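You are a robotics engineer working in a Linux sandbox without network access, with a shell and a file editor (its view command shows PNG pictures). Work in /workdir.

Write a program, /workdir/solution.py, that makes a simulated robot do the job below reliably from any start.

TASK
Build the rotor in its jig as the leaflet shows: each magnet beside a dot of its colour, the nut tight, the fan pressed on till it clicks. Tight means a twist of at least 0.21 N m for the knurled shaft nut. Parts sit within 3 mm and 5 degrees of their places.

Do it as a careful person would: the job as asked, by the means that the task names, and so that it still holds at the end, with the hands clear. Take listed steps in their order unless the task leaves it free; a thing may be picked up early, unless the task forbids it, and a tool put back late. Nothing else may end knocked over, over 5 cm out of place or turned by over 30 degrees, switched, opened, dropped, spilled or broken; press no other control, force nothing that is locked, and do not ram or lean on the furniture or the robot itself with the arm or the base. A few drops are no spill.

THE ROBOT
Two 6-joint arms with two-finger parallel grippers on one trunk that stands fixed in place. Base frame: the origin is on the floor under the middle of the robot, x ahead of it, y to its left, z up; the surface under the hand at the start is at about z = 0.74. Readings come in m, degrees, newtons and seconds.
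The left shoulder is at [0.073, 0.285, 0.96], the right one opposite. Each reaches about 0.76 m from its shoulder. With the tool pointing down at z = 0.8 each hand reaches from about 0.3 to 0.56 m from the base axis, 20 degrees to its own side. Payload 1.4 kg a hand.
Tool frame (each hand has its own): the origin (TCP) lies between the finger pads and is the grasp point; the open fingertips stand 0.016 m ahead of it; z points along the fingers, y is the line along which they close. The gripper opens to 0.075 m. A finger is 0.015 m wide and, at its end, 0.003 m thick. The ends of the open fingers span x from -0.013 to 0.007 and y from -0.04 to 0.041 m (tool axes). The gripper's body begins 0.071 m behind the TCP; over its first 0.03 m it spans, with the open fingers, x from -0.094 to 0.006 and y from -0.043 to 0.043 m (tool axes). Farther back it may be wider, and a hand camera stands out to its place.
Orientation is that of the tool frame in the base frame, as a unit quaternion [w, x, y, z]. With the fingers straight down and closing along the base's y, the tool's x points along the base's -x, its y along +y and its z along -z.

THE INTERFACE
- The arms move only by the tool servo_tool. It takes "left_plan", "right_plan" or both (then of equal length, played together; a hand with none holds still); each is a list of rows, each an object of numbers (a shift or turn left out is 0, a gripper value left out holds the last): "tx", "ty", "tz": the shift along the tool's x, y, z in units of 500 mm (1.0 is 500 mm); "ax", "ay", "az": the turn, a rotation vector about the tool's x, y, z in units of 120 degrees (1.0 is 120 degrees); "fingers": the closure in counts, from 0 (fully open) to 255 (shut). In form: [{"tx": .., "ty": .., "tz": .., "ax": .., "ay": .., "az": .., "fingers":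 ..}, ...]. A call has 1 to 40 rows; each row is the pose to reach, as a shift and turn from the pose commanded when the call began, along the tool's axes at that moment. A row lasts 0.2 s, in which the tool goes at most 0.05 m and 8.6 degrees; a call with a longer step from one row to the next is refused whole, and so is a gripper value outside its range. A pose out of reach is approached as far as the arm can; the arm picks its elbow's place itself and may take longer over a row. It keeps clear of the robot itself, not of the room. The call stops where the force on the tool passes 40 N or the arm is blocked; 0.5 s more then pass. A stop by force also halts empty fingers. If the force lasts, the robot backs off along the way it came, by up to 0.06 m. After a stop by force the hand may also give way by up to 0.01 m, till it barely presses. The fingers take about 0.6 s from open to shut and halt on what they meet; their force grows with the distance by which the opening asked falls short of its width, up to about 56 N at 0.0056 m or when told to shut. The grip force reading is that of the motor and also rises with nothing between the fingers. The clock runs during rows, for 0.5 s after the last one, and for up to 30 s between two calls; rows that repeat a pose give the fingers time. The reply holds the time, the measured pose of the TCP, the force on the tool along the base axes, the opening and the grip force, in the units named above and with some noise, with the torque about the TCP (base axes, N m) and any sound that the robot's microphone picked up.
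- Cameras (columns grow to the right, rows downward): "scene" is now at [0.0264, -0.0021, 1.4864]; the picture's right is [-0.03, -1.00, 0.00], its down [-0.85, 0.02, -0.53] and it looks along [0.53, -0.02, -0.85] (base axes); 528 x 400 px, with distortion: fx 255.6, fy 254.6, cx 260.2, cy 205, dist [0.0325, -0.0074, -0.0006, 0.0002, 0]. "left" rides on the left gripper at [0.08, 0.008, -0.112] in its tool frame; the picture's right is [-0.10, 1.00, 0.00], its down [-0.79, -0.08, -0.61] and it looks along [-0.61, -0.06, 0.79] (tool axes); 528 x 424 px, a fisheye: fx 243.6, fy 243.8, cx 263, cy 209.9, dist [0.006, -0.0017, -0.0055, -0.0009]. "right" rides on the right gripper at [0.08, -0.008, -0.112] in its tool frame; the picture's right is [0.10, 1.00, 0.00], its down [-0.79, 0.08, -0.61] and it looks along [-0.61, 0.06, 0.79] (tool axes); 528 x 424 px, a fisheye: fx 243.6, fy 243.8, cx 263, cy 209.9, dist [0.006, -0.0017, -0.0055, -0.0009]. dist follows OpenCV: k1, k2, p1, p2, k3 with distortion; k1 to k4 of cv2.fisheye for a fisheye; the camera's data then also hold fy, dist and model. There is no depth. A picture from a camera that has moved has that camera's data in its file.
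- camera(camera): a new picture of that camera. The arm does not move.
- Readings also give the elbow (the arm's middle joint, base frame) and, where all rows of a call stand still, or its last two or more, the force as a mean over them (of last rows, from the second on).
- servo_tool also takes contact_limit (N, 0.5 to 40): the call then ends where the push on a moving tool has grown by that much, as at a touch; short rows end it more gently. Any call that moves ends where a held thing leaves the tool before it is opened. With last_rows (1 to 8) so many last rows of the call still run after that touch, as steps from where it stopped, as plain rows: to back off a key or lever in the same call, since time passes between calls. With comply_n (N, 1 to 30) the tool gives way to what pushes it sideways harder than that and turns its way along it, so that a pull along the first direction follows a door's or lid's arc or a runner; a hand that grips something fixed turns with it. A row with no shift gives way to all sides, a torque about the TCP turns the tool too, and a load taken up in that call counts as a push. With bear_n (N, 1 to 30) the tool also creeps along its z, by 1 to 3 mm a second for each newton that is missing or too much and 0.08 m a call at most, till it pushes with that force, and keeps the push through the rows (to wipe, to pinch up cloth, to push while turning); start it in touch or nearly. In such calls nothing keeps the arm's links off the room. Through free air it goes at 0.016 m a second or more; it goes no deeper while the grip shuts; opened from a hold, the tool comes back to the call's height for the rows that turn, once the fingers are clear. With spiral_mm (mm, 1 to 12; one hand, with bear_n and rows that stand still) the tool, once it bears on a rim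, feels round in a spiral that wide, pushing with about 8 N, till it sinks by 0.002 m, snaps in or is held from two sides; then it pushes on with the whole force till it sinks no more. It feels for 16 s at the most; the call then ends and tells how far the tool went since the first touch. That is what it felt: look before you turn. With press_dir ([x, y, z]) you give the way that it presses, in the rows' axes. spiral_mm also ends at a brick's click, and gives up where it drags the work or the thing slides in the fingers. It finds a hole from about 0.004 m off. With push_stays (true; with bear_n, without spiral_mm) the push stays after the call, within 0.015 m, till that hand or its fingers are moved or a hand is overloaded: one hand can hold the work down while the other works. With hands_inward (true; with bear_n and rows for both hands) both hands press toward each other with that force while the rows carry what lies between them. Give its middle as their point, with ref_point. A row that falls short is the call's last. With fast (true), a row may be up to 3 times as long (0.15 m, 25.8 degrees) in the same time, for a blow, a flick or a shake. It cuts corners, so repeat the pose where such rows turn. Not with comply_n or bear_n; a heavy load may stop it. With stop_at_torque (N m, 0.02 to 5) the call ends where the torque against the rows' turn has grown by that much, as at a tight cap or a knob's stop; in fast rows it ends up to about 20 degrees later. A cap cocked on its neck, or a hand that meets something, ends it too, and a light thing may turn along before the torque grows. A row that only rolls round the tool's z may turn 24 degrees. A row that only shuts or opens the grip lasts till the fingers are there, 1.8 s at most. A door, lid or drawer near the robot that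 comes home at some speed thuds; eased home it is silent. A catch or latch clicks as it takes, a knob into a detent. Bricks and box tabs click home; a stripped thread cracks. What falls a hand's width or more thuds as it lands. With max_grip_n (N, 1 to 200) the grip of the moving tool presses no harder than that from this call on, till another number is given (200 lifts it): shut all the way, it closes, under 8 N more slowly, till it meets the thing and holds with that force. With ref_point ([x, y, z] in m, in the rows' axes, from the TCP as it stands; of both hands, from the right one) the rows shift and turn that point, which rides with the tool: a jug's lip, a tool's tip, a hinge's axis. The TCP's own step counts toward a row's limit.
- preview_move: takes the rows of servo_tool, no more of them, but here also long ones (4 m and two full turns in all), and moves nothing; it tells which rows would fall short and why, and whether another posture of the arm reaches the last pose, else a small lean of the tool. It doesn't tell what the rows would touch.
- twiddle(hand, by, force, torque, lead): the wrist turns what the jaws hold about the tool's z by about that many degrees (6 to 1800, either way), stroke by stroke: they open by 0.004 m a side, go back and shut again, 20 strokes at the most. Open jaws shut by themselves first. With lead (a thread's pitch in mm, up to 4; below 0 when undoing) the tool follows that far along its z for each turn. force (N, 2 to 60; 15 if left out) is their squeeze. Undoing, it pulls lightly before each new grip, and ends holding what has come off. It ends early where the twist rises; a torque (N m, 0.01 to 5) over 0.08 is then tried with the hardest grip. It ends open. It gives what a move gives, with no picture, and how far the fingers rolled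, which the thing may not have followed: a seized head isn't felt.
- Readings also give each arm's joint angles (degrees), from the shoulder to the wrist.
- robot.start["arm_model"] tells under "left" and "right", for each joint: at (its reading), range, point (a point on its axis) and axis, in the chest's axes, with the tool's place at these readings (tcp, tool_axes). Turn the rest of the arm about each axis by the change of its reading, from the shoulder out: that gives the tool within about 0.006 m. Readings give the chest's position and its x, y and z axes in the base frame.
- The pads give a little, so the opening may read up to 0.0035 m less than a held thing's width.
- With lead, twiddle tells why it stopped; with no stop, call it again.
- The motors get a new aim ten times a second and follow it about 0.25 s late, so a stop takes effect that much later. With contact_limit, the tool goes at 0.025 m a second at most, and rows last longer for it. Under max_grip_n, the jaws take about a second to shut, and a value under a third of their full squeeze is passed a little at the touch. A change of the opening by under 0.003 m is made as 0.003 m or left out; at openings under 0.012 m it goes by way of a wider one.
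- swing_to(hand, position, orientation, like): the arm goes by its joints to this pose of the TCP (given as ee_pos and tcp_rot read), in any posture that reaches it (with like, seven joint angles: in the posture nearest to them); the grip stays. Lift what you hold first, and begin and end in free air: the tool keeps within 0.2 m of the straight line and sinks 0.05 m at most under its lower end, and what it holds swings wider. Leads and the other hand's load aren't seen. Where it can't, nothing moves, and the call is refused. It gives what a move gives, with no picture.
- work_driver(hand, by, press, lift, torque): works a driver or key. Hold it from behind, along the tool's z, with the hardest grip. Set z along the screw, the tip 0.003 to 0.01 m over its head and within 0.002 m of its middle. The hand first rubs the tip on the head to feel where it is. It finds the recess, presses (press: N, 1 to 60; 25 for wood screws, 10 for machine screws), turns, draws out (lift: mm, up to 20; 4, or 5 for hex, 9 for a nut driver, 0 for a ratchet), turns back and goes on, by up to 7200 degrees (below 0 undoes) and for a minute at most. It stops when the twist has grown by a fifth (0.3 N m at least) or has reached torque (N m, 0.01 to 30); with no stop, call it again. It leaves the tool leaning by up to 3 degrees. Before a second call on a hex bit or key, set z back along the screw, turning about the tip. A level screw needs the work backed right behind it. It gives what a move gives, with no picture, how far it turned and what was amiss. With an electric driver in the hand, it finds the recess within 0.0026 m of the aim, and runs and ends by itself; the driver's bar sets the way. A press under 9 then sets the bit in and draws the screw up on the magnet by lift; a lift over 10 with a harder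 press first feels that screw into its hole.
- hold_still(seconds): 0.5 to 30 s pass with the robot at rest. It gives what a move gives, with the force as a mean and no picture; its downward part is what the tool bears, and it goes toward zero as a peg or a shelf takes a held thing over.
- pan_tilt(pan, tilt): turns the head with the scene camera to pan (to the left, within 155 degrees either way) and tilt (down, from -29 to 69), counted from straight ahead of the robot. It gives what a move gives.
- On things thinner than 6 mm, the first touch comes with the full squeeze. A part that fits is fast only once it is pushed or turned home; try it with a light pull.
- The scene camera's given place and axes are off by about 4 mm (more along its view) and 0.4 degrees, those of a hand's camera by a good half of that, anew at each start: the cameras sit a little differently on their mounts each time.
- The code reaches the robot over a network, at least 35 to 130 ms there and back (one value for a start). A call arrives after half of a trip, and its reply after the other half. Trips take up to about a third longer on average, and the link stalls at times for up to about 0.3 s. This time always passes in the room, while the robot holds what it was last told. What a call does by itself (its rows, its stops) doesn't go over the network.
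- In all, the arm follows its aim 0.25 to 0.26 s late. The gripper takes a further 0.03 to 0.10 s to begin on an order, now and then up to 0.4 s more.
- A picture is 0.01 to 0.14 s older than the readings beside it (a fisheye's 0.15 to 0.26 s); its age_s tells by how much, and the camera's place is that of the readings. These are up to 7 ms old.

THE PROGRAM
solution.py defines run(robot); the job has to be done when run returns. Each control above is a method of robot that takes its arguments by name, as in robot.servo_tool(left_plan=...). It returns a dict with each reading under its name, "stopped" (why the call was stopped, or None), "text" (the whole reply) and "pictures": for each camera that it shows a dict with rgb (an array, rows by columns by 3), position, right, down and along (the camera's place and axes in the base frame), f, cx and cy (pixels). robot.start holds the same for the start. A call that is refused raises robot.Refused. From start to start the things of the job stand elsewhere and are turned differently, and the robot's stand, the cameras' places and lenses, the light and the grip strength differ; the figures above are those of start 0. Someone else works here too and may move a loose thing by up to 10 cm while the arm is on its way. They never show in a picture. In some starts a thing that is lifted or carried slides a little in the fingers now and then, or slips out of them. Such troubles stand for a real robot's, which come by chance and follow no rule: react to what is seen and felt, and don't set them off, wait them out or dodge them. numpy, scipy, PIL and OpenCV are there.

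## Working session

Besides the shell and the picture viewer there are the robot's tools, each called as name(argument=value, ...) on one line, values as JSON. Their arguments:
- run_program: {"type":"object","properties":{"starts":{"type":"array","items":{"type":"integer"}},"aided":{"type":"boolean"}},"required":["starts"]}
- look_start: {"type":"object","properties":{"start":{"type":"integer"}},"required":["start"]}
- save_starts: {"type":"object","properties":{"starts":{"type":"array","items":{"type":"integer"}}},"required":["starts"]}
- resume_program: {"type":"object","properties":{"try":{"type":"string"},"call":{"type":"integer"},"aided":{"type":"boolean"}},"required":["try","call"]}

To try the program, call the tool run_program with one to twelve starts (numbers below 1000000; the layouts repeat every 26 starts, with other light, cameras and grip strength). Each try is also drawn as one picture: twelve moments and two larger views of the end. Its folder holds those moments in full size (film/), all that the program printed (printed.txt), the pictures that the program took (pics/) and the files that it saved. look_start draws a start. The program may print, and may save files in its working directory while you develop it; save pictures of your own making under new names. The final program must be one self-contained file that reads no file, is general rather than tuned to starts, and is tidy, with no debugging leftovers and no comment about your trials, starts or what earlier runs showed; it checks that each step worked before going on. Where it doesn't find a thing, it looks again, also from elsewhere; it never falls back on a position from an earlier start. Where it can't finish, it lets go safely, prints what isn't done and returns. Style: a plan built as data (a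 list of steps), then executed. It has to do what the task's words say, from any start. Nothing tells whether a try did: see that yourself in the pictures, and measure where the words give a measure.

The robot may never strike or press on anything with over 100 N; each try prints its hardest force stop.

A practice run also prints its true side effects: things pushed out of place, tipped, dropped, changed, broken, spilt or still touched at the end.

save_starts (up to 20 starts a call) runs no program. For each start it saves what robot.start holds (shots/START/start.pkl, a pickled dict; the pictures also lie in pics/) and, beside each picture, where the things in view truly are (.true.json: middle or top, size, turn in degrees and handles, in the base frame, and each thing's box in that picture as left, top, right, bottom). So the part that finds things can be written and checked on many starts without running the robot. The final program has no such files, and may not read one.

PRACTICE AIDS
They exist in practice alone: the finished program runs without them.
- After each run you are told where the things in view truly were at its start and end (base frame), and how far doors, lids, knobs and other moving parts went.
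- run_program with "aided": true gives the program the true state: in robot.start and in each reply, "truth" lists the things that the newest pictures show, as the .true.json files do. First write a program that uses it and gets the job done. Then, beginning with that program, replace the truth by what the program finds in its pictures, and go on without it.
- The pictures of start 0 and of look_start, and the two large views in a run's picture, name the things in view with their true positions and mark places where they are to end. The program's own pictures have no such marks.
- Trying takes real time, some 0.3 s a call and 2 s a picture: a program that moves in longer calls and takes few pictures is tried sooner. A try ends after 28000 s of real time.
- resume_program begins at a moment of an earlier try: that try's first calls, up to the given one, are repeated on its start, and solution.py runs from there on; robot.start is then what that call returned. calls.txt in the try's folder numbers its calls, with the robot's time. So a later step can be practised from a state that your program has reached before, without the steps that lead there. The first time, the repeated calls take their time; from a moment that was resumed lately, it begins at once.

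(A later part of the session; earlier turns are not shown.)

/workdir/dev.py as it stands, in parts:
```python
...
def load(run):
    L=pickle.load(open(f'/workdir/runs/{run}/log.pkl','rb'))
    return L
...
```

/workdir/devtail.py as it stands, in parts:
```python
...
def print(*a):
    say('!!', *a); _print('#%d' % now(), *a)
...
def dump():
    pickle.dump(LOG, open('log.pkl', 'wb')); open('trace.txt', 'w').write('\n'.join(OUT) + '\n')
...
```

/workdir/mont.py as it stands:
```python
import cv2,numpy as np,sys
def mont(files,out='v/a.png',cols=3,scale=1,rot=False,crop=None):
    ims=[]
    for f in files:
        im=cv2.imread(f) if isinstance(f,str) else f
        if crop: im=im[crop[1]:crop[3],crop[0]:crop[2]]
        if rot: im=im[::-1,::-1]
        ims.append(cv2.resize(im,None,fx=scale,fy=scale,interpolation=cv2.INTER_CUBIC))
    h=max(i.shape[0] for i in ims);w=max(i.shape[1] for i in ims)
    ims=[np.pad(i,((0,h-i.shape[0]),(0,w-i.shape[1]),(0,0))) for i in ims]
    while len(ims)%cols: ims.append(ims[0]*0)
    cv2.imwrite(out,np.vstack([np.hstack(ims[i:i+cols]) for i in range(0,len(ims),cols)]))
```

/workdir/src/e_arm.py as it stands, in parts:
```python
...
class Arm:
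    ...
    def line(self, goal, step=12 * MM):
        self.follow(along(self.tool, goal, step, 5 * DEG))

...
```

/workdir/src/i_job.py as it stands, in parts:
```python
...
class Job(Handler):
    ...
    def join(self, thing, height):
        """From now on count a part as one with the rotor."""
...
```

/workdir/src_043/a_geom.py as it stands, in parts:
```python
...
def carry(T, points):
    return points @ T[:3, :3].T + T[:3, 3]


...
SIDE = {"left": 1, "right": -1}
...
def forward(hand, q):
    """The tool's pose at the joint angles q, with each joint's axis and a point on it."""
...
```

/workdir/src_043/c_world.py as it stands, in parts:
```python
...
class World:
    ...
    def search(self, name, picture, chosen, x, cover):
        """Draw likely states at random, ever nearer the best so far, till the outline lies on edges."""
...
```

```bash
cd /workdir && cat > t58.py <<'E'
from dev import *
import re,collections
res=pickle.load(open('runs/046_start0/prev.pkl','rb'))
why=collections.Counter(); good=[];bad=[]
for hand,qs,text in res:
    m=re.search(r'\(row (\d+): ([^;]*);',text)
    why[m[2] if m else text[:30]]+=1
    n=int(m[1])-1 if m else 30
    if text.startswith('REF'): continue
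    good+= [(hand,q) for q in qs[:n]]
    if m and 'body' in m[2]: bad.append((hand,qs[n],qs[n-1]))
print(why)
def pts(hand,q):
    T,ax,p=forward(hand,q); S=np.array([1,SIDE[hand],1])
    return dict(elbow=p[2]*S,w4=p[3]*S,w5=p[4]*S,motor=carry(T,np.array([-.044,0,-.12]))*S,cam=carry(T,np.array([.09,0,-.125]))*S,tcp=T[:3,3]*S)
for h,q,_ in bad[:45]:
    P=pts(h,q);print(h[0],' '.join(f'{k} {(v*1e3).round().astype(int)}' for k,v in P.items() if k!='elbow'))
pickle.dump((good,bad),open('gb.pkl','wb'))
E
python3 t58.py
```

```text
Counter({'every row is in reach': 525, "the arm would meet the robot's body": 125})
l w4 [ 223  316 1149] w5 [ 225  317 1075] motor [ 224  343 1037] cam [115 273 999] tcp [184 389 924]
l w4 [ 257  344 1011] w5 [266 346 937] motor [269 358 893] cam [146 306 876] tcp [236 372 770]
l w4 [ 245   47 1036] w5 [246  47 962] motor [262  58 920] cam [153   0 868] tcp [268  69 793]
l w4 [ 196   62 1044] w5 [218  23 985] motor [240   5 949] cam [158  74 869] tcp [273 -19 828]
l w4 [ 110   14 1056] w5 [118 -31 998] motor [152 -47 971] cam [ 79  -8 865] tcp [217 -76 865]
l w4 [ 192  421 1030] w5 [202 431 957] motor [214 431 912] cam [131 536 898] tcp [216 467 789]
l w4 [ 216  -94 1010] w5 [ 224 -115  939] motor [ 227 -129  895] cam [314 -28 876] tcp [ 264 -131  773]
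l w4 [ 208  201 1028] w5 [215 197 955] motor [216 189 909] cam [218 322 891] tcp [219 212 783]
l w4 [ 249    0 1022] w5 [261 -19 951] motor [284 -21 911] cam [165 -13 849] tcp [305 -22 785]
l w4 [ 136  173 1010] w5 [157 137 949] motor [183 124 913] cam [177 251 870] tcp [250 132 804]
l w4 [ 184   -4 1065] w5 [193 -24 994] motor [226 -21 962] cam [128  -6 871] tcp [281  -9 847]
l w4 [ 189  272 1081] w5 [ 204  268 1009] motor [203 233 979] cam [202 323 880] tcp [200 170 868]
l w4 [294 389 997] w5 [286 386 923] motor [288 368 880] cam [168 423 857] tcp [254 339 761]
l w4 [ 197  221 1043] w5 [229 203 979] motor [259 218 947] cam [168 185 854] tcp [308 247 833]
l w4 [ 219  -64 1026] w5 [223 -73 953] motor [221 -81 907] cam [350 -47 900] tcp [257 -89 785]
l w4 [ 233  -10 1034] w5 [230  -4 960] motor [244   9 918] cam [137 -57 869] tcp [245  19 791]
l w4 [ 190  124 1117] w5 [ 192  121 1043] motor [199 124 997] cam [ 92 204 990] tcp [183 158 875]
l w4 [ 209  119 1025] w5 [194 138 955] motor [217 169 929] cam [ 98 204 877] tcp [237 261 843]
l w4 [ 209  379 1007] w5 [223 386 935] motor [223 406 893] cam [223 283 840] tcp [223 418 765]
l w4 [107  17 983] w5 [117 -43 941] motor [151 -67 920] cam [185  44 854] tcp [249 -95 844]
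l w4 [206 144 998] w5 [234 115 936] motor [225  80 906] cam [241 169 807] tcp [208  19 795]
l w4 [ 191  213 1032] w5 [219 195 966] motor [223 168 928] cam [321 250 886] tcp [267 124 817]
l w4 [ 164  157 1044] w5 [197 112 996] motor [226  92 966] cam [154 143 866] tcp [280  55 856]
l w4 [ 221 -121 1035] w5 [ 232 -151  968] motor [ 227 -174  928] cam [132 -84 896] tcp [ 181 -205  813]
l w4 [ 196  104 1105] w5 [ 198  101 1031] motor [203 103 986] cam [ 75  66 974] tcp [175  95 861]
l w4 [ 229  454 1013] w5 [246 470 943] motor [254 481 899] cam [176 379 862] tcp [252 478 771]
l w4 [  93  507 1044] w5 [ 92 503 970] motor [127 495 942] cam [ 41 501 840] tcp [193 478 833]
l w4 [ 206  -45 1023] w5 [222 -83 962] motor [ 212 -113  928] cam [240 -13 842] tcp [ 197 -158  809]
l w4 [ 201  259 1033] w5 [230 251 966] motor [250 252 924] cam [127 247 871] tcp [262 252 797]
l w4 [206 235 982] w5 [245 217 922] motor [271 209 884] cam [164 242 810] tcp [304 199 761]
l w4 [ 207  -35 1036] w5 [223 -72 974] motor [247 -88 937] cam [160 -22 859] tcp [ 279 -109  815]
l w4 [ 225  348 1110] w5 [ 229  349 1036] motor [228 361 992] cam [130 270 975] tcp [193 362 869]
l w4 [  95  386 1060] w5 [ 112  425 1000] motor [117 452 962] cam [212 366 922] tcp [163 494 850]
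l w4 [ 190  323 1136] w5 [ 188  322 1062] motor [ 189  309 1018] cam [173 437 983] tcp [187 316 890]
l w4 [ 194 -174 1099] w5 [ 202 -202 1031] motor [ 203 -221  988] cam [199 -97 938] tcp [ 203 -230  861]
l w4 [289 -70 999] w5 [267 -34 938] motor [281  -1 909] cam [156   9 864] tcp [279  89 819]
l w4 [ 199  109 1024] w5 [202 104 951] motor [210 106 905] cam [ 83  67 887] tcp [188  98 779]
l w4 [  75  344 1085] w5 [  94  400 1041] motor [ 122  426 1015] cam [ 65 372 907] tcp [177 478 912]
l w4 [ 193  318 1118] w5 [ 229  322 1054] motor [ 252  326 1013] cam [134 307 952] tcp [272 329 887]
l w4 [238 131 989] w5 [274  97 934] motor [289  69 900] cam [167  75 845] tcp [290  -2 794]
l w4 [ 172   57 1059] w5 [ 191   17 1000] motor [198 -10 963] cam [171  96 886] tcp [207 -47 841]
l w4 [ 225  158 1022] w5 [242 144 952] motor [253 136 907] cam [143 205 873] tcp [247 140 780]
l w4 [221  23 987] w5 [201  58 925] motor [211  89 892] cam [ 80  97 866] tcp [194 173 797]
l w4 [ 134  292 1161] w5 [ 177  288 1101] motor [ 200  316 1072] cam [134 260 970] tcp [240 372 964]
l w4 [191 183 976] w5 [231 148 924] motor [225 107 903] cam [235 174 787] tcp [212  23 807]
```

```bash
cd /workdir && cat > t59.py <<'E'
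from dev import *
good,bad=pickle.load(open('gb.pkl','rb'))
PT=dict(w5=[-.044,0,-.166],motor=[-.044,0,-.11],cam=[.09,0,-.125],tcp=[0,0,0])
def pts(hand,q):
    T=forward(hand,q)[0]; return carry(T,np.array(list(PT.values())))*[1,SIDE[hand],1]*1e3
G=np.array([pts(h,q) for h,q in good[::3]]);B=np.array([pts(h,q) for h,q,_ in bad])
im=np.full((800,1600,3),255,np.uint8)
for j,k in enumerate(PT):
    for P,c in ((G,(0,160,0)),(B,(0,0,255))):
        for p in P[:,j]: cv2.circle(im,(int(j*400+p[0]),int(550-p[1])),2 if c[2] else 1,c,-1)
    cv2.putText(im,k,(j*400+10,20),0,.7,(0,0,0),2)
    for x in (100,200,300): cv2.line(im,(j*400+x,0),(j*400+x,800),(200,200,200))
for y in (-200,0,200,400): cv2.line(im,(0,550-y),(1600,550-y),(200,200,200))
cv2.imwrite('v/a.png',im)
for a in range(190,300,10):
    print(a,[(b,int(((B[:,1,0]>a)&(B[:,2,0]>b)).sum()),round(1-((G[:,1,0]>a)&(G[:,2,0]>b)).mean(),2)) for b in range(130,210,10)])
E
python3 t59.py
```

```text
190 [(130, 76, np.float64(0.02)), (140, 68, np.float64(0.03)), (150, 62, np.float64(0.03)), (160, 52, np.float64(0.04)), (170, 32, np.float64(0.05)), (180, 26, np.float64(0.06)), (190, 22, np.float64(0.07)), (200, 20, np.float64(0.09))]
200 [(130, 73, np.float64(0.02)), (140, 65, np.float64(0.03)), (150, 59, np.float64(0.03)), (160, 49, np.float64(0.04)), (170, 29, np.float64(0.05)), (180, 24, np.float64(0.06)), (190, 21, np.float64(0.08)), (200, 19, np.float64(0.09))]
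210 [(130, 63, np.float64(0.02)), (140, 56, np.float64(0.03)), (150, 50, np.float64(0.04)), (160, 41, np.float64(0.04)), (170, 21, np.float64(0.05)), (180, 16, np.float64(0.06)), (190, 16, np.float64(0.08)), (200, 16, np.float64(0.09))]
220 [(130, 56, np.float64(0.03)), (140, 51, np.float64(0.03)), (150, 46, np.float64(0.04)), (160, 37, np.float64(0.04)), (170, 17, np.float64(0.05)), (180, 12, np.float64(0.06)), (190, 12, np.float64(0.08)), (200, 12, np.float64(0.09))]
230 [(130, 42, np.float64(0.03)), (140, 39, np.float64(0.03)), (150, 34, np.float64(0.04)), (160, 25, np.float64(0.05)), (170, 6, np.float64(0.05)), (180, 3, np.float64(0.06)), (190, 3, np.float64(0.08)), (200, 3, np.float64(0.09))]
240 [(130, 36, np.float64(0.04)), (140, 34, np.float64(0.04)), (150, 29, np.float64(0.04)), (160, 22, np.float64(0.05)), (170, 3, np.float64(0.06)), (180, 0, np.float64(0.07)), (190, 0, np.float64(0.08)), (200, 0, np.float64(0.1))]
250 [(130, 29, np.float64(0.05)), (140, 28, np.float64(0.05)), (150, 24, np.float64(0.05)), (160, 18, np.float64(0.06)), (170, 3, np.float64(0.06)), (180, 0, np.float64(0.07)), (190, 0, np.float64(0.09)), (200, 0, np.float64(0.1))]
260 [(130, 19, np.float64(0.05)), (140, 19, np.float64(0.06)), (150, 16, np.float64(0.06)), (160, 12, np.float64(0.06)), (170, 1, np.float64(0.07)), (180, 0, np.float64(0.08)), (190, 0, np.float64(0.09)), (200, 0, np.float64(0.1))]
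270 [(130, 12, np.float64(0.07)), (140, 12, np.float64(0.07)), (150, 11, np.float64(0.07)), (160, 8, np.float64(0.07)), (170, 0, np.float64(0.08)), (180, 0, np.float64(0.08)), (190, 0, np.float64(0.1)), (200, 0, np.float64(0.11))]
280 [(130, 7, np.float64(0.08)), (140, 7, np.float64(0.08)), (150, 7, np.float64(0.08)), (160, 6, np.float64(0.08)), (170, 0, np.float64(0.09)), (180, 0, np.float64(0.09)), (190, 0, np.float64(0.1)), (200, 0, np.float64(0.12))]
290 [(130, 3, np.float64(0.1)), (140, 3, np.float64(0.1)), (150, 3, np.float64(0.1)), (160, 3, np.float64(0.1)), (170, 0, np.float64(0.1)), (180, 0, np.float64(0.1)), (190, 0, np.float64(0.11)), (200, 0, np.float64(0.12))]
```

View /workdir/v/a.png

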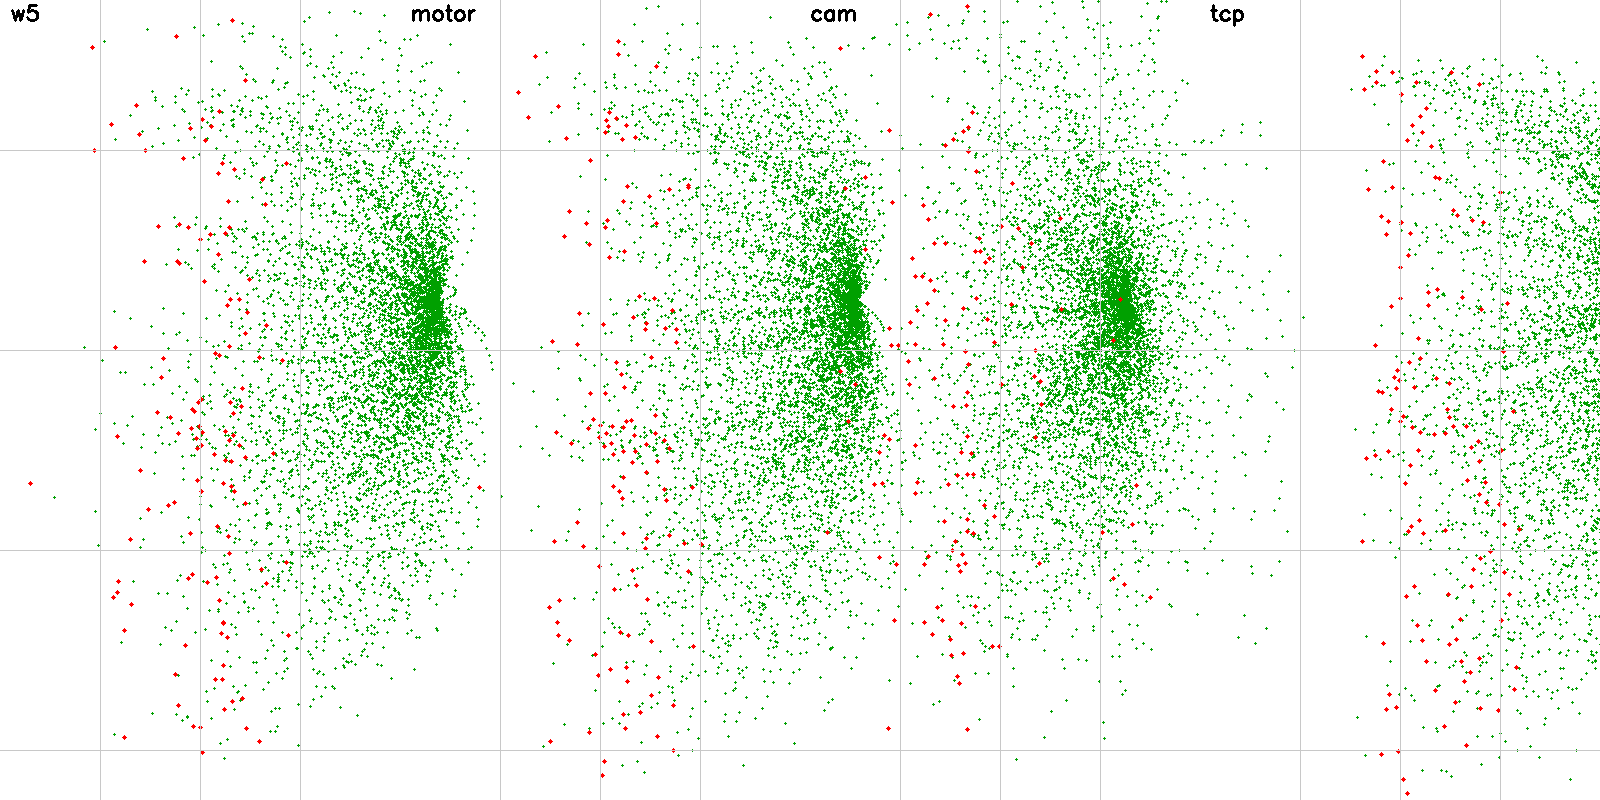

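```bash
cd /workdir; wc -l src/*.py; cat src/a_geom.py src/c_world.py
```

```text
  316 src/a_geom.py
  142 src/b_vision.py
  225 src/c_world.py
  143 src/d_find.py
  151 src/e_arm.py
  191 src/f_plan.py
  202 src/g_bench.py
  272 src/h_hands.py
  208 src/i_job.py
 1850 total
import copy
import time
from collections import namedtuple

import cv2
import numpy as np
from scipy.linalg import block_diag
from scipy.optimize import linear_sum_assignment
from scipy.spatial import ConvexHull
from scipy.spatial.transform import Rotation
from scipy.stats import siegelslopes

MM = 0.001
DEG = np.pi / 180
TABLE = 0.74
UP = np.array([0.0, 0.0, 1.0])
HANDS = ("left", "right")


# ---------------------------------------------------------------- poses

def unit(v):
    return v / (np.linalg.norm(v, axis=-1, keepdims=True) + 1e-12)


def wrap(angle):
    return (angle + np.pi) % (2 * np.pi) - np.pi


def turn(vector):
    return Rotation.from_rotvec(vector).as_matrix()


def pose(position, rotation=None):
    out = np.eye(4)
    out[:3, 3] = position
    if rotation is not None:
        out[:3, :3] = rotation
    return out


def upright(x, y, z, yaw=0.0):
    return pose([x, y, z], turn(UP * yaw))


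def inverse(T):
    return pose(-T[:3, 3] @ T[:3, :3], T[:3, :3].T)


def carry(T, points):
    return points @ T[:3, :3].T + T[:3, 3]


def nudged(T, step):
    """T shifted by step[:3] and turned about its own origin by step[3:], in the outer axes."""
    return pose(T[:3, 3] + step[:3], turn(step[3:]) @ T[:3, :3])


def shifted(T, shift):
    out = T.copy()
    out[..., :3, 3] += shift
    return out


def gap(T, goal):
    """The step with which nudged() takes T to goal."""
    return np.r_[goal[:3, 3] - T[:3, 3], Rotation.from_matrix(goal[:3, :3] @ T[:3, :3].T).as_rotvec()]


def swung(T, centre, angle):
    """T turned about the vertical through centre."""
    R = turn(UP * angle)
    return pose(centre + R @ (T[:3, 3] - centre), R @ T[:3, :3])


def yaw_of(T):
    return np.arctan2(T[1, 0] - T[0, 1], T[0, 0] + T[1, 1])


def tilt_of(T):
    return np.arccos(np.clip(T[2, 2], -1, 1))


def pitch_of(tool):
    return np.arccos(np.clip(-tool[..., 2, 2], -1, 1))


def pointing(heading, pitch, roll=0.0):
    """Tool axes: the fingers swung up from straight down by pitch, toward heading."""
    return Rotation.from_euler("ZYZ", [heading, np.pi - pitch, roll]).as_matrix()


# ---------------------------------------------------------------- the arms' geometry

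SHOULDER = {"left": np.array([0.06, 0.3, 0.96]), "right": np.array([0.06, -0.3, 0.96])}
SIDE = {"left": 1, "right": -1}
SHOULDER_OUT, UPPER_ARM, FOREARM, ELBOW_SET = 0.02, 0.264, 0.245, 0.06
WRIST, HAND, CRANK = 0.074, 0.1663, 0.044
JOINT_RANGE = DEG * np.array([[-148, 148], [-88, 118], [2, 175], [-88, 88], [2, 178], [-118, 118]])
MOUNT = {"left": pose([0.0795, 0.0078, -0.1117], turn([-0.4962, -0.5476, 1.6017])),
         "right": pose([0.0795, -0.0078, -0.1126], turn([-0.5334, -0.4835, 1.4152]))}


def forward(hand, q):
    """The tool's pose at the joint angles q, with each joint's axis and a point on it."""
    R, p = np.eye(3), SHOULDER[hand]
    links = [((0, 0, 1), (SHOULDER_OUT, 0, 0), 0), ((0, 1, 0), (0, 0, UPPER_ARM), 0),
             ((0, 1, 0), (FOREARM, 0, ELBOW_SET), np.pi / 2), ((0, 1, 0), (WRIST, 0, 0), 0),
             ((0, 0, -1), (0, 0, 0), np.pi / 2), ((1, 0, 0), (HAND, 0, -CRANK), 0)]
    axes, points = [], []
    for angle, (axis, link, zero) in zip(q, links):
        axes.append(R @ axis)
        points.append(p)
        R = R @ cv2.Rodrigues(np.array(axis, float) * (angle - zero))[0]
        p = p + R @ link
    return pose(p, R @ np.array([[0, 0, 1], [0, 1, 0], [-1, 0, 0]])), np.array(axes), np.array(points)


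def joints_for(hand, T, least_bend=0.0):
    """The joint angles for a tool pose or an array of them, and by how much the arm could stretch farther."""
    x, y, z, tcp = np.moveaxis(T[..., :3, :], (-1, -2), (0, 1))
    w = tcp - HAND * z - CRANK * x
    w = [w[i] - SHOULDER[hand][i] for i in range(3)]
    q1 = np.arctan2(w[1], w[0])
    c, s = np.cos(q1), np.sin(q1)
    dip = np.arctan2(-z[2], z[0] * c + z[1] * s)
    q5 = np.pi / 2 - np.arcsin(np.clip(z[1] * c - z[0] * s, -1, 1))
    under = -np.array([np.sin(dip) * c, np.sin(dip) * s, np.cos(dip)])
    out, high = np.hypot(w[0], w[1]) - SHOULDER_OUT - WRIST * np.cos(dip), w[2] + WRIST * np.sin(dip)
    fore, span = np.hypot(FOREARM, ELBOW_SET), np.hypot(out, high)
    bend = np.arccos(np.clip((span ** 2 - UPPER_ARM ** 2 - fore ** 2) / (2 * UPPER_ARM * fore), -1, np.cos(least_bend)))
    q2 = np.arctan2(out, high) - np.arctan2(fore * np.sin(bend), UPPER_ARM + fore * np.cos(bend))
    q3 = bend + np.arctan2(ELBOW_SET, FOREARM)
    q6 = np.arctan2(-(y * under).sum(0), (x * under).sum(0))
    return np.stack([q1, q2, q3, dip + np.pi / 2 - q2 - q3, q5, q6], -1), UPPER_ARM + fore - span


def ease_of_reach(hand, T):
    """Room to the nearest limit of the arm, in mm of stretch or degrees of a joint."""
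    q, slack = joints_for(hand, T)
    return np.minimum(slack / MM, np.minimum(q - JOINT_RANGE[:, 0], JOINT_RANGE[:, 1] - q).min(-1) / DEG)


# ---------------------------------------------------------------- shapes, given in mm

COLOURS = {
    "table": (42, 80, 60), "plate": (58, 60, 62), "plate side": (24, 28, 28), "brass": (142, 114, 42),
    "brass side": (62, 52, 14), "white": (215, 210, 200), "hole": (14, 14, 12), "ivory": (192, 184, 166),
    "ivory side": (145, 142, 124), "red": (165, 44, 42), "blue": (46, 66, 140), "iron": (88, 90, 96),
    "iron side": (22, 36, 31), "steel": (115, 119, 122), "steel side": (22, 38, 31), "orange": (175, 70, 30),
    "thread": (98, 103, 106), "chrome": (28, 56, 42), "finger": (50, 48, 46), "purple": (90, 70, 92),
    "brass hole": (34, 22, 2),
}
COLOUR_INDEX = {name: i for i, name in enumerate(COLOURS)}


def dotted(a, b, step):
    """Points along the line from a to b, with its direction at each."""
    n = int(np.linalg.norm(b - a) / step + 0.6)
    return np.c_[a + np.outer(np.arange(1, n + 1) / (n + 1), b - a), np.tile(unit(b - a), (n, 1))]


class Drum:
    """An upright cylinder; without a side colour it is a painted disc."""

    def __init__(self, radius, low, high, top, side=None, at=(0, 0), outline=True):
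        self.radius, self.low, self.high = radius * MM, low * MM, high * MM
        self.at, self.paint, self.outline = np.array(at) * MM, side is None, outline
        self.top, self.side = COLOUR_INDEX[top], COLOUR_INDEX[side or top]
        self.middle = np.r_[self.at, (self.low + self.high) / 2]
        self.bound = np.hypot(self.radius, (self.high - self.low) / 2)

    def raised(self, height):
        other = copy.copy(self)
        other.low, other.high, other.middle = self.low + height, self.high + height, self.middle + UP * height
        return other

    def hit(self, eye, rays, up):
        """How far each ray goes to meet the body, and the colour there: what faces up has that of the top."""
        a, b = (self.low - eye[2]) / (rays[:, 2] + 1e-12), (self.high - eye[2]) / (rays[:, 2] + 1e-12)
        o, flat = eye[:2] - self.at, (rays[:, :2] ** 2).sum(1) + 1e-12
        middle = -(rays[:, :2] @ o) / flat
        square = middle ** 2 - (o @ o - self.radius ** 2) / flat
        half = np.sqrt(np.maximum(square, 0))
        near = np.maximum(np.minimum(a, b), middle - half)
        met = (square > 0) & (near > 0) & (near < np.minimum(np.maximum(a, b), middle + half))
        facing = np.where(near > middle - half, -np.sign(rays[:, 2]) * up[2],
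                          (o @ up[:2] + near * (rays[:, :2] @ up[:2])) / self.radius)
        return np.where(met, near, np.inf), np.where(facing > 0.5, self.top, self.side)

    def edges(self, eye, step):
        a = np.linspace(0, 2 * np.pi, max(8, int(2 * np.pi * self.radius / step)), endpoint=False)
        rim = self.at + self.radius * np.c_[np.cos(a), np.sin(a)]
        found = [np.c_[rim, 0 * a + z, -np.sin(a), np.cos(a), 0 * a]
                 for z in ([self.high] if self.paint else [self.low, self.high])]
        if not self.paint:
            o = eye[:2] - self.at
            spread = np.arccos(min(1.0, self.radius / np.linalg.norm(o)))
            for angle in np.arctan2(o[1], o[0]) + np.array([spread, -spread]):
                xy = self.at + self.radius * np.array([np.cos(angle), np.sin(angle)])
                found.append(dotted(np.r_[xy, self.low], np.r_[xy, self.high], step))
        return np.vstack(found)

    def distance(self, points):
        out = np.linalg.norm(points[:, :2] - self.at, axis=1) - self.radius
        over = np.maximum(self.low - points[:, 2], points[:, 2] - self.high)
        return np.hypot(np.maximum(out, 0), np.maximum(over, 0)) + np.minimum(np.maximum(out, over), 0)


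class Block:
    """The convex body between two quadrangles; without a side colour it is a painted patch."""

    def __init__(self, corners, top, side=None, outline=True):
        self.corners, self.paint, self.outline = np.array(corners) * MM, side is None, outline
        planes = ConvexHull(self.corners).equations
        self.planes = planes[np.unique(planes.round(6) + 0.0, axis=0, return_index=True)[1]]
        self.top, self.side = COLOUR_INDEX[top], COLOUR_INDEX[side or top]
        self.middle = self.corners.mean(0)
        self.bound = np.linalg.norm(self.corners - self.middle, axis=1).max()

    def raised(self, height):
        other = copy.copy(self)
        other.corners, other.middle = self.corners + UP * height, self.middle + UP * height
        other.planes = np.c_[self.planes[:, :3], self.planes[:, 3] - self.planes[:, 2] * height]
        return other

    def hit(self, eye, rays, up):
        slope = rays @ self.planes[:, :3].T + 1e-12
        t = -(self.planes[:, :3] @ eye + self.planes[:, 3]) / slope
        entering = np.where(slope < 0, t, -np.inf)
        near = entering.max(1)
        met = (near > 0) & (near < np.where(slope > 0, t, np.inf).min(1))
        facing = (self.planes[:, :3] @ up)[entering.argmax(1)]
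        return np.where(met, near, np.inf), np.where(facing > 0.5, self.top, self.side)

    def edges(self, eye, step):
        pairs = [(4 + i, 4 + (i + 1) % 4) for i in range(4)]
        if not self.paint:
            pairs += [(i, (i + 1) % 4) for i in range(4)] + [(i, i + 4) for i in range(4)]
        return np.vstack([dotted(self.corners[a], self.corners[b], step) for a, b in pairs])

    def distance(self, points):
        return (points @ self.planes[:, :3].T + self.planes[:, 3]).max(1)


def box(half, low, high, top, side=None, at=(0, 0), yaw=0.0, outline=True):
    plan = np.array([(1, 1), (-1, 1), (-1, -1), (1, -1)]) * half @ turn(UP * yaw)[:2, :2].T + at
    return Block([(*xy, z) for z in (low, high) for xy in plan], top, side, outline)


def disc(radius, z, colour, at=(0, 0)):
    return Drum(radius, z, z + 0.02, colour, at=at)


def patch(half, z, colour, at, yaw=0.0):
    return box(half, z, z + 0.04, colour, at=at, yaw=yaw)


def polar(radius, angle):
    return radius * np.array([np.cos(angle), np.sin(angle)])


# ---------------------------------------------------------------- the things; a white mark lies on a thing's -x

KEYED, BORED, MAGNETS = ("shaft", "core"), ("core", "ring", "nut", "fan"), ("red", "blue")
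SLOT_RADIUS, DOT_RADIUS = 20.7, 12.6
SLOTS = [np.pi + k * np.pi / 3 for k in range(6)]
POCKETS = [(x, y) for y in (-24, 24) for x in (-47, 0, 47)]
POCKET_FLOOR = 5 * MM


def slot_shape(slot, colour):
    return patch((2.85, 8.55), 32 if colour == "hole" else 32.05, colour, polar(SLOT_RADIUS, SLOTS[slot]), SLOTS[slot])


def core_shapes(dots):
    """The core's body, its six slots, their dots, its bore and its mark."""
    return [Drum(28, 0, 32, "iron", "iron side"), *(slot_shape(slot, "hole") for slot in range(6)),
            *(disc(3.5, 32, colour, polar(DOT_RADIUS, angle)) for angle, colour in zip(SLOTS, dots)),
            disc(6.4, 32, "hole"), patch((1.7, 4), 32, "white", (-7.3, 0))]


def finger_shapes(side):
    """A finger whose pad lies in y = 0, as slices of (z, front x, back x, thickness)."""
    slices = [(15.6, 5.9, -3.7, 2.8), (7.5, 6.5, -12, 4), (-4.5, 7, -20.7, 5.2), (-18.5, 7.6, -29.3, 8.4),
              (-32.5, 8.2, -46, 14), (-46.5, 8.8, -64, 19), (-60, 10, -94, 27)]
    rings = [[(front, 0, z), (front, side * thick, z), (back, side * thick * 0.6, z), (back, 0, z)]
             for z, front, back, thick in slices]
    return [Block(rings[i + 1] + rings[i], "finger", "finger", outline=i < 4) for i in range(len(rings) - 1)]


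SHAPES = {
    "jig": [box((49.8, 60), 0, 10.6, "plate", "plate side"), Drum(21.5, 10.6, 37.5, "brass", "brass side"),
            disc(6.2, 37.5, "brass hole"), patch((7.8, 2.2), 37.5, "white", (-13.2, 0)),
            patch((4.75, 40.7), 10.6, "white", (-37.1, 0))],
    "stand": [box((35, 35), 0, 6.5, "ivory", "ivory side"), Drum(15.7, 6.5, 28, "ivory", "ivory side"),
              disc(6.5, 28, "hole")],
    "holder": [box((72, 42), 0, 4.5, "ivory", "ivory side")]
    + [box((11, 5.5), 4.5, 15, "ivory", "ivory side", at, outline=False) for at in POCKETS],
    "shaft": [Drum(26.7, 32, 36.5, "brass", "brass side"), Drum(6, 0, 32, "chrome", "chrome", outline=False),
              Drum(6, 36.5, 73, "brass", "brass", outline=False), Drum(6, 73, 96, "thread", "thread"),
              Drum(4.8, 96, 114, "thread", "chrome"), patch((9.8, 2.05), 36.5, "white", (-16.6, 0))],
    "core": core_shapes(["red", "blue"] * 3),
    "red": [box((2.5, 8), 0.3, 31.7, "red", "red")],
    "blue": [box((2.5, 8), 0.3, 31.7, "blue", "blue")],
    "ring": [Drum(27, 0, 3.7, "brass", "brass side"), Drum(14, 3.7, 13, "brass", "brass side"), disc(6.6, 13, "brass hole")],
    "nut": [Drum(14, 0, 12, "steel", "steel side"), disc(6.2, 12, "hole")],
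    "fan": [Drum(27, 0, 15, "orange", "orange")],
    "rotor": [],
    "leaflet": [Block([(x + lean, y, z) for lean, z in ((-8, 0), (145, 255))
                       for x, y in ((0, -210), (0, 210), (10, 210), (10, -210))], "white", "white", outline=False)],
}
FINGERS = {side: finger_shapes(side) for side in (1, -1)}
PALM = [box((54, 46), -95, -55, "finger", "finger", (-42, 0), outline=False),
        Drum(32, -220, -95, "finger", "finger", (-44, 0), outline=False)]
CAMERA_ARM = [box((14, 21), -136, -106, "finger", "finger", (86, 0)), box((44, 9), -128, -114, "finger", "finger", (32, 0))]


# ---------------------------------------------------------------- what is known about the room

def spread(x, y, z, tip_x, tip_y, yaw):
    """Standard deviations of a pose, given in mm and degrees."""
    return np.r_[np.array([x, y, z]) * MM, np.array([tip_x, tip_y, yaw]) * DEG]


PLAY = DEG * np.array([0.14, 0.14, 0.17, 0.22, 0.22, 0.22])
BLOOM = 0.3   # pixels by which a body may look larger or smaller in a picture
CREEP = spread(0.05, 0.05, 0, 0, 0, 0.1)
FAIR_SHARE, GOOD_SHARE = 0.33, 0.47


class Thing:
    """A rigid thing, whose pose is counted from the base or from the hand that holds it."""

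    def __init__(self, kind, states):
        self.kind, self.shapes, self.states = kind, SHAPES[kind], states
        self.base, self.hand, self.upset = np.eye(4), None, False


class World:
    """A Kalman filter over the errors of the joints and cameras and over the poses of all things."""

    def __init__(self):
        self.mean, self.cover, self.things, self.spare = np.zeros(0), np.zeros((0, 0)), [], []
        self.offset = {hand: self.allot([2 * DEG] * 6) for hand in HANDS}
        self.sag = {hand: self.allot([0, 3 * DEG, 3 * DEG, 3 * DEG, 0, 0] + np.full(6, 1e-4)) for hand in HANDS}
        self.play = {hand: self.allot(PLAY) for hand in HANDS}
        self.mount = {hand: self.allot(spread(2, 1.5, 2.5, 0.2, 0.2, 0.2)) for hand in HANDS}
        self.head = self.allot(spread(3, 3, 4, 0.4, 0.4, 0.4))
        self.joints, self.width = {}, {}

    def allot(self, sigma):
        first = len(self.mean)
        self.mean = np.r_[self.mean, np.zeros(6)]
        self.cover = np.pad(self.cover, (0, 6))
        self.cover[first:, first:] = np.diag(np.square(sigma))
        return slice(first, first + 6)

    def add(self, kind, T, sigma):
        thing = Thing(kind, self.spare.pop() if self.spare else self.allot(sigma))
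        self.things.append(thing)
        self.put(thing, T, sigma)
        return thing

    def remove(self, thing):
        """Give up a thing; the next one to be added gets its states."""
        self.things.remove(thing)
        self.spare.append(thing.states)

    def put(self, thing, T, sigma, hand=None, about=None):
        """Forget where a thing was: it is now at T, and rides with hand if one is named."""
        thing.hand, thing.base = hand, inverse(self.tool(hand)) @ T if hand else T
        self.mean[thing.states], self.cover[thing.states], self.cover[:, thing.states] = 0, 0, 0
        self.doubt(thing, sigma, about)

    def doubt(self, thing, sigma, about=None):
        """Allow for an unknown move of a thing, along and about the axes of the pose about."""
        if about is not None and thing.hand:
            about = inverse(self.tool(thing.hand)) @ about
        about = pose(thing.base[:3, 3]) if about is None else about
        root = np.kron(np.eye(2), about[:3, :3])
        root[:3, 3:] = np.cross(about[:3, :3].T, thing.base[:3, 3] - about[:3, 3]).T
        self.cover[thing.states, thing.states] += root * np.square(sigma) @ root.T

    def loosen(self, states, sigma):
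        self.cover[states, states] += np.diag(np.square(sigma))

    def note(self, hand, reading):
        """Take in a new reading of the tool's pose; the play of a joint is forgotten as it turns."""
        q = joints_for(hand, reading)[0]
        travel = np.abs(q - self.joints.get(hand, q))
        kept = np.exp(-(travel + 0.3 * travel.mean()) / (8 * DEG))
        play = self.play[hand]
        self.mean[play] *= kept
        self.cover[play] *= kept[:, None]
        self.cover[:, play] *= kept
        self.loosen(play, PLAY * np.sqrt(1 - kept ** 2))
        self.joints[hand] = q

    def slope(self, hand, q):
        """How the true joint angles exceed the read ones, per unit of each state."""
        T, axes, points = forward(hand, q)
        weight = np.cross(carry(T, np.array([-0.044, 0, -0.11])) - points, -UP)
        out = np.zeros((6, len(self.mean)))
        out[:, self.offset[hand]] = out[:, self.play[hand]] = np.eye(6)
        out[:, self.sag[hand]] = np.diag((weight * axes).sum(1))
        return out

    def reading_for(self, hand, T):
        """The pose that the arm reads when its tool truly is at T."""
        q = joints_for(hand, T)[0]
        return forward(hand, q - self.slope(hand, q) @ self.mean)[0]

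    def place(self, hand, base, states, x):
        """The pose of something at the states x, and its steps per unit of each state."""
        T, J, axes = base if states is None else nudged(base, x[states]), np.zeros((6, len(x))), np.eye(3)
        if hand:
            slope = self.slope(hand, self.joints[hand])
            tool, joint_axes, points = forward(hand, self.joints[hand] + slope @ x)
            T, axes = tool @ T, tool[:3, :3]
            J = np.c_[np.cross(joint_axes, T[:3, 3] - points), joint_axes].T @ slope
        if states is not None:
            J[:, states] = np.kron(np.eye(2), axes)
        return T, J

    def tool(self, hand):
        return self.place(hand, np.eye(4), None, self.mean)[0]

    def pose(self, thing):
        return self.place(thing.hand, thing.base, thing.states, self.mean)[0]

    def camera(self, name, picture, x):
        if name == "scene":
            return self.place(None, picture.told, self.head, x)
        return self.place(name, MOUNT[name], self.mount[name], x)

    def bodies(self, x):
        """Shapes, pose and steps of all things, and then of each hand's two fingers and palm."""
        out = [(thing.shapes, *self.place(thing.hand, thing.base, thing.states, x)) for thing in self.things]
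        for hand in HANDS:
            for shapes, side in ((FINGERS[1], 1), (FINGERS[-1], -1), (PALM, 0)):
                out.append((shapes, *self.place(hand, pose([0, side * self.width[hand] / 2, 0]), None, x)))
        return out

    def scene(self, *but):
        left_out = [self.things.index(thing) for thing in but]
        return [body[:2] for k, body in enumerate(self.bodies(self.mean)) if k not in left_out]

    def standing(self, *but):
        return [(thing.shapes, thing.base) for thing in self.things if not thing.hand and thing not in but]

    def view(self, name, picture):
        return View(picture, self.camera(name, picture, self.mean)[0])

    def outline(self, name, picture, chosen, x):
        """The outline of the chosen bodies, and the pixels by which it moves per unit of each state."""
        bodies, (camera, steps) = self.bodies(x), self.camera(name, picture, x)
        outline = Outline([body[:2] for body in bodies], picture, camera, chosen)
        J = -outline.lever(camera[:3, 3]) @ steps
        for k in chosen:
            mine = outline.body == k
            J[mine] += outline.lever(bodies[k][1][:3, 3])[mine] @ bodies[k][2]
        return outline, J

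    def search(self, name, picture, chosen, x, cover):
        """Draw likely states at random, ever nearer the best so far, till the outline lies on edges."""
        outline, J = self.outline(name, picture, chosen, x)
        if len(J) < 12:
            return x
        values, vectors = np.linalg.eigh(cover)
        root = vectors * np.sqrt(np.maximum(values, 0))
        values, ways = np.linalg.eigh((J @ root).T @ (J @ root) / len(J))
        root, pixels = root @ ways[:, :-7:-1], np.sqrt(np.maximum(values[:-7:-1], 1e-12))
        width, random = 1.3 * pixels, np.random.default_rng(0)
        bodies, (camera, steps) = self.bodies(x), self.camera(name, picture, x)
        centre, own = bodies[chosen[0]][1][:3, 3], bodies[chosen[0]][2] * (len(chosen) == 1)
        relative = own - np.r_[steps[:3] + np.cross(steps[3:].T, centre - camera[:3, 3]).T, steps[3:]]
        best = np.zeros((1, 6))
        while width[0] > 1.2:
            draws = np.repeat(best, 3000 // len(best) if width[0] > 6 else 600 // len(best), 0)
            draws[1:] += random.normal(size=draws[1:].shape) * width / pixels
            step = draws @ (relative @ root).T
            pivot = camera[:3, 3] if len(chosen) > 1 else centre
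            moves = np.tile(np.eye(4), (len(step), 1, 1))
            moves[:, :3, :3] = turn(step[:, 3:])
            moves[:, :3, 3] = step[:, :3] + np.cross(step[:, 3:], pivot - centre) + pivot - moves[:, :3, :3] @ pivot
            score = outline.scores(moves, np.clip(width[0] / 5, 0.8, 3)) - 0.002 * (draws ** 2).sum(1)
            best, width = draws[np.argsort(-score)[:6]], np.minimum(width, width[0] / 3.5)
        return x + root @ best[0]

    def refine(self, name, picture, chosen, x, reaches):
        """Fit the states, and each body's bloom, to the edges near the outline.

        Gives the states, their covariance and the share of each body's outline that was met."""
        size, blooms = len(x), len(chosen)
        prior = block_diag(np.linalg.inv(self.cover), np.eye(blooms) / BLOOM ** 2)
        for reach in reaches:
            outline, J = self.outline(name, picture, chosen, x)
            if not len(J):
                return self.mean, self.cover, {}
            offset, quality = outline.measure(reach)
            J = np.c_[J, outline.outward[:, None] * (outline.body[:, None] == chosen)]
            count = np.bincount(outline.body)[outline.body]
            trust, step = (quality > 0.15) / (0.3 + count / 150), np.zeros(size + blooms)
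            for scale in (1.0, 0.5, 0.25, 0.25):
                weight = trust / (1 + ((offset - J @ step) / (scale * reach)) ** 2)
                info = prior + J.T @ (J * weight[:, None])
                step = np.linalg.solve(info, J.T @ (weight * offset) + prior[:, :size] @ (self.mean - x))
            x = x + step[:size]
        met = (quality > 0.15) & (np.abs(offset - J @ step) < 0.9)
        shares = {k: met[outline.body == k].mean() for k in chosen if (outline.body == k).sum() >= 10}
        return x, np.linalg.inv(info)[:size, :size], shares

    def observe(self, name, picture, fingers=False):
        """Learn from a picture. Gives, for each thing in view, the share of its outline that was met."""
        if name != "scene":
            self.note(name, picture.told @ inverse(MOUNT[name]))
        for thing in self.things:
            self.loosen(thing.states, CREEP)
        eye = self.camera(name, picture, self.mean)[0][:3, 3]
        near = [k for k, thing in enumerate(self.things) if thing.kind != "leaflet"
                and np.linalg.norm(self.pose(thing)[:3, 3] - eye) < (1.5 if name == "scene" else 0.5)]
        steady = sorted((k for k in near if not self.things[k].hand), key=lambda k: self.things[k].kind != "jig")
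        x = self.search(name, picture, steady, self.mean, self.cover) if len(steady) > 1 else self.mean
        for k in near:
            own = np.zeros_like(self.cover)
            states = self.things[k].states
            own[states, states] = self.cover[states, states]
            if np.trace(own[states, states][:3, :3]) > (0.8 * MM) ** 2 or self.things[k].hand:
                x = self.search(name, picture, [k], x, own)
        if fingers:
            first = len(self.things) + 3 * HANDS.index(name)
            near += [first, first + 1]
        x, cover, shares = self.refine(name, picture, near, x, (8, 5, 3, 2) if fingers else (4, 3, 2))
        good = [k for k in shares if shares[k] > FAIR_SHARE]
        if len(good) < len(shares):
            x, cover, _ = self.refine(name, picture, good, x, (2,))
        self.mean, self.cover = x, (cover + cover.T) / 2
        for thing in self.things:
            thing.base, self.mean[thing.states] = nudged(thing.base, x[thing.states]), 0
        return {self.things[k]: share for k, share in shares.items() if k < len(self.things)}
```

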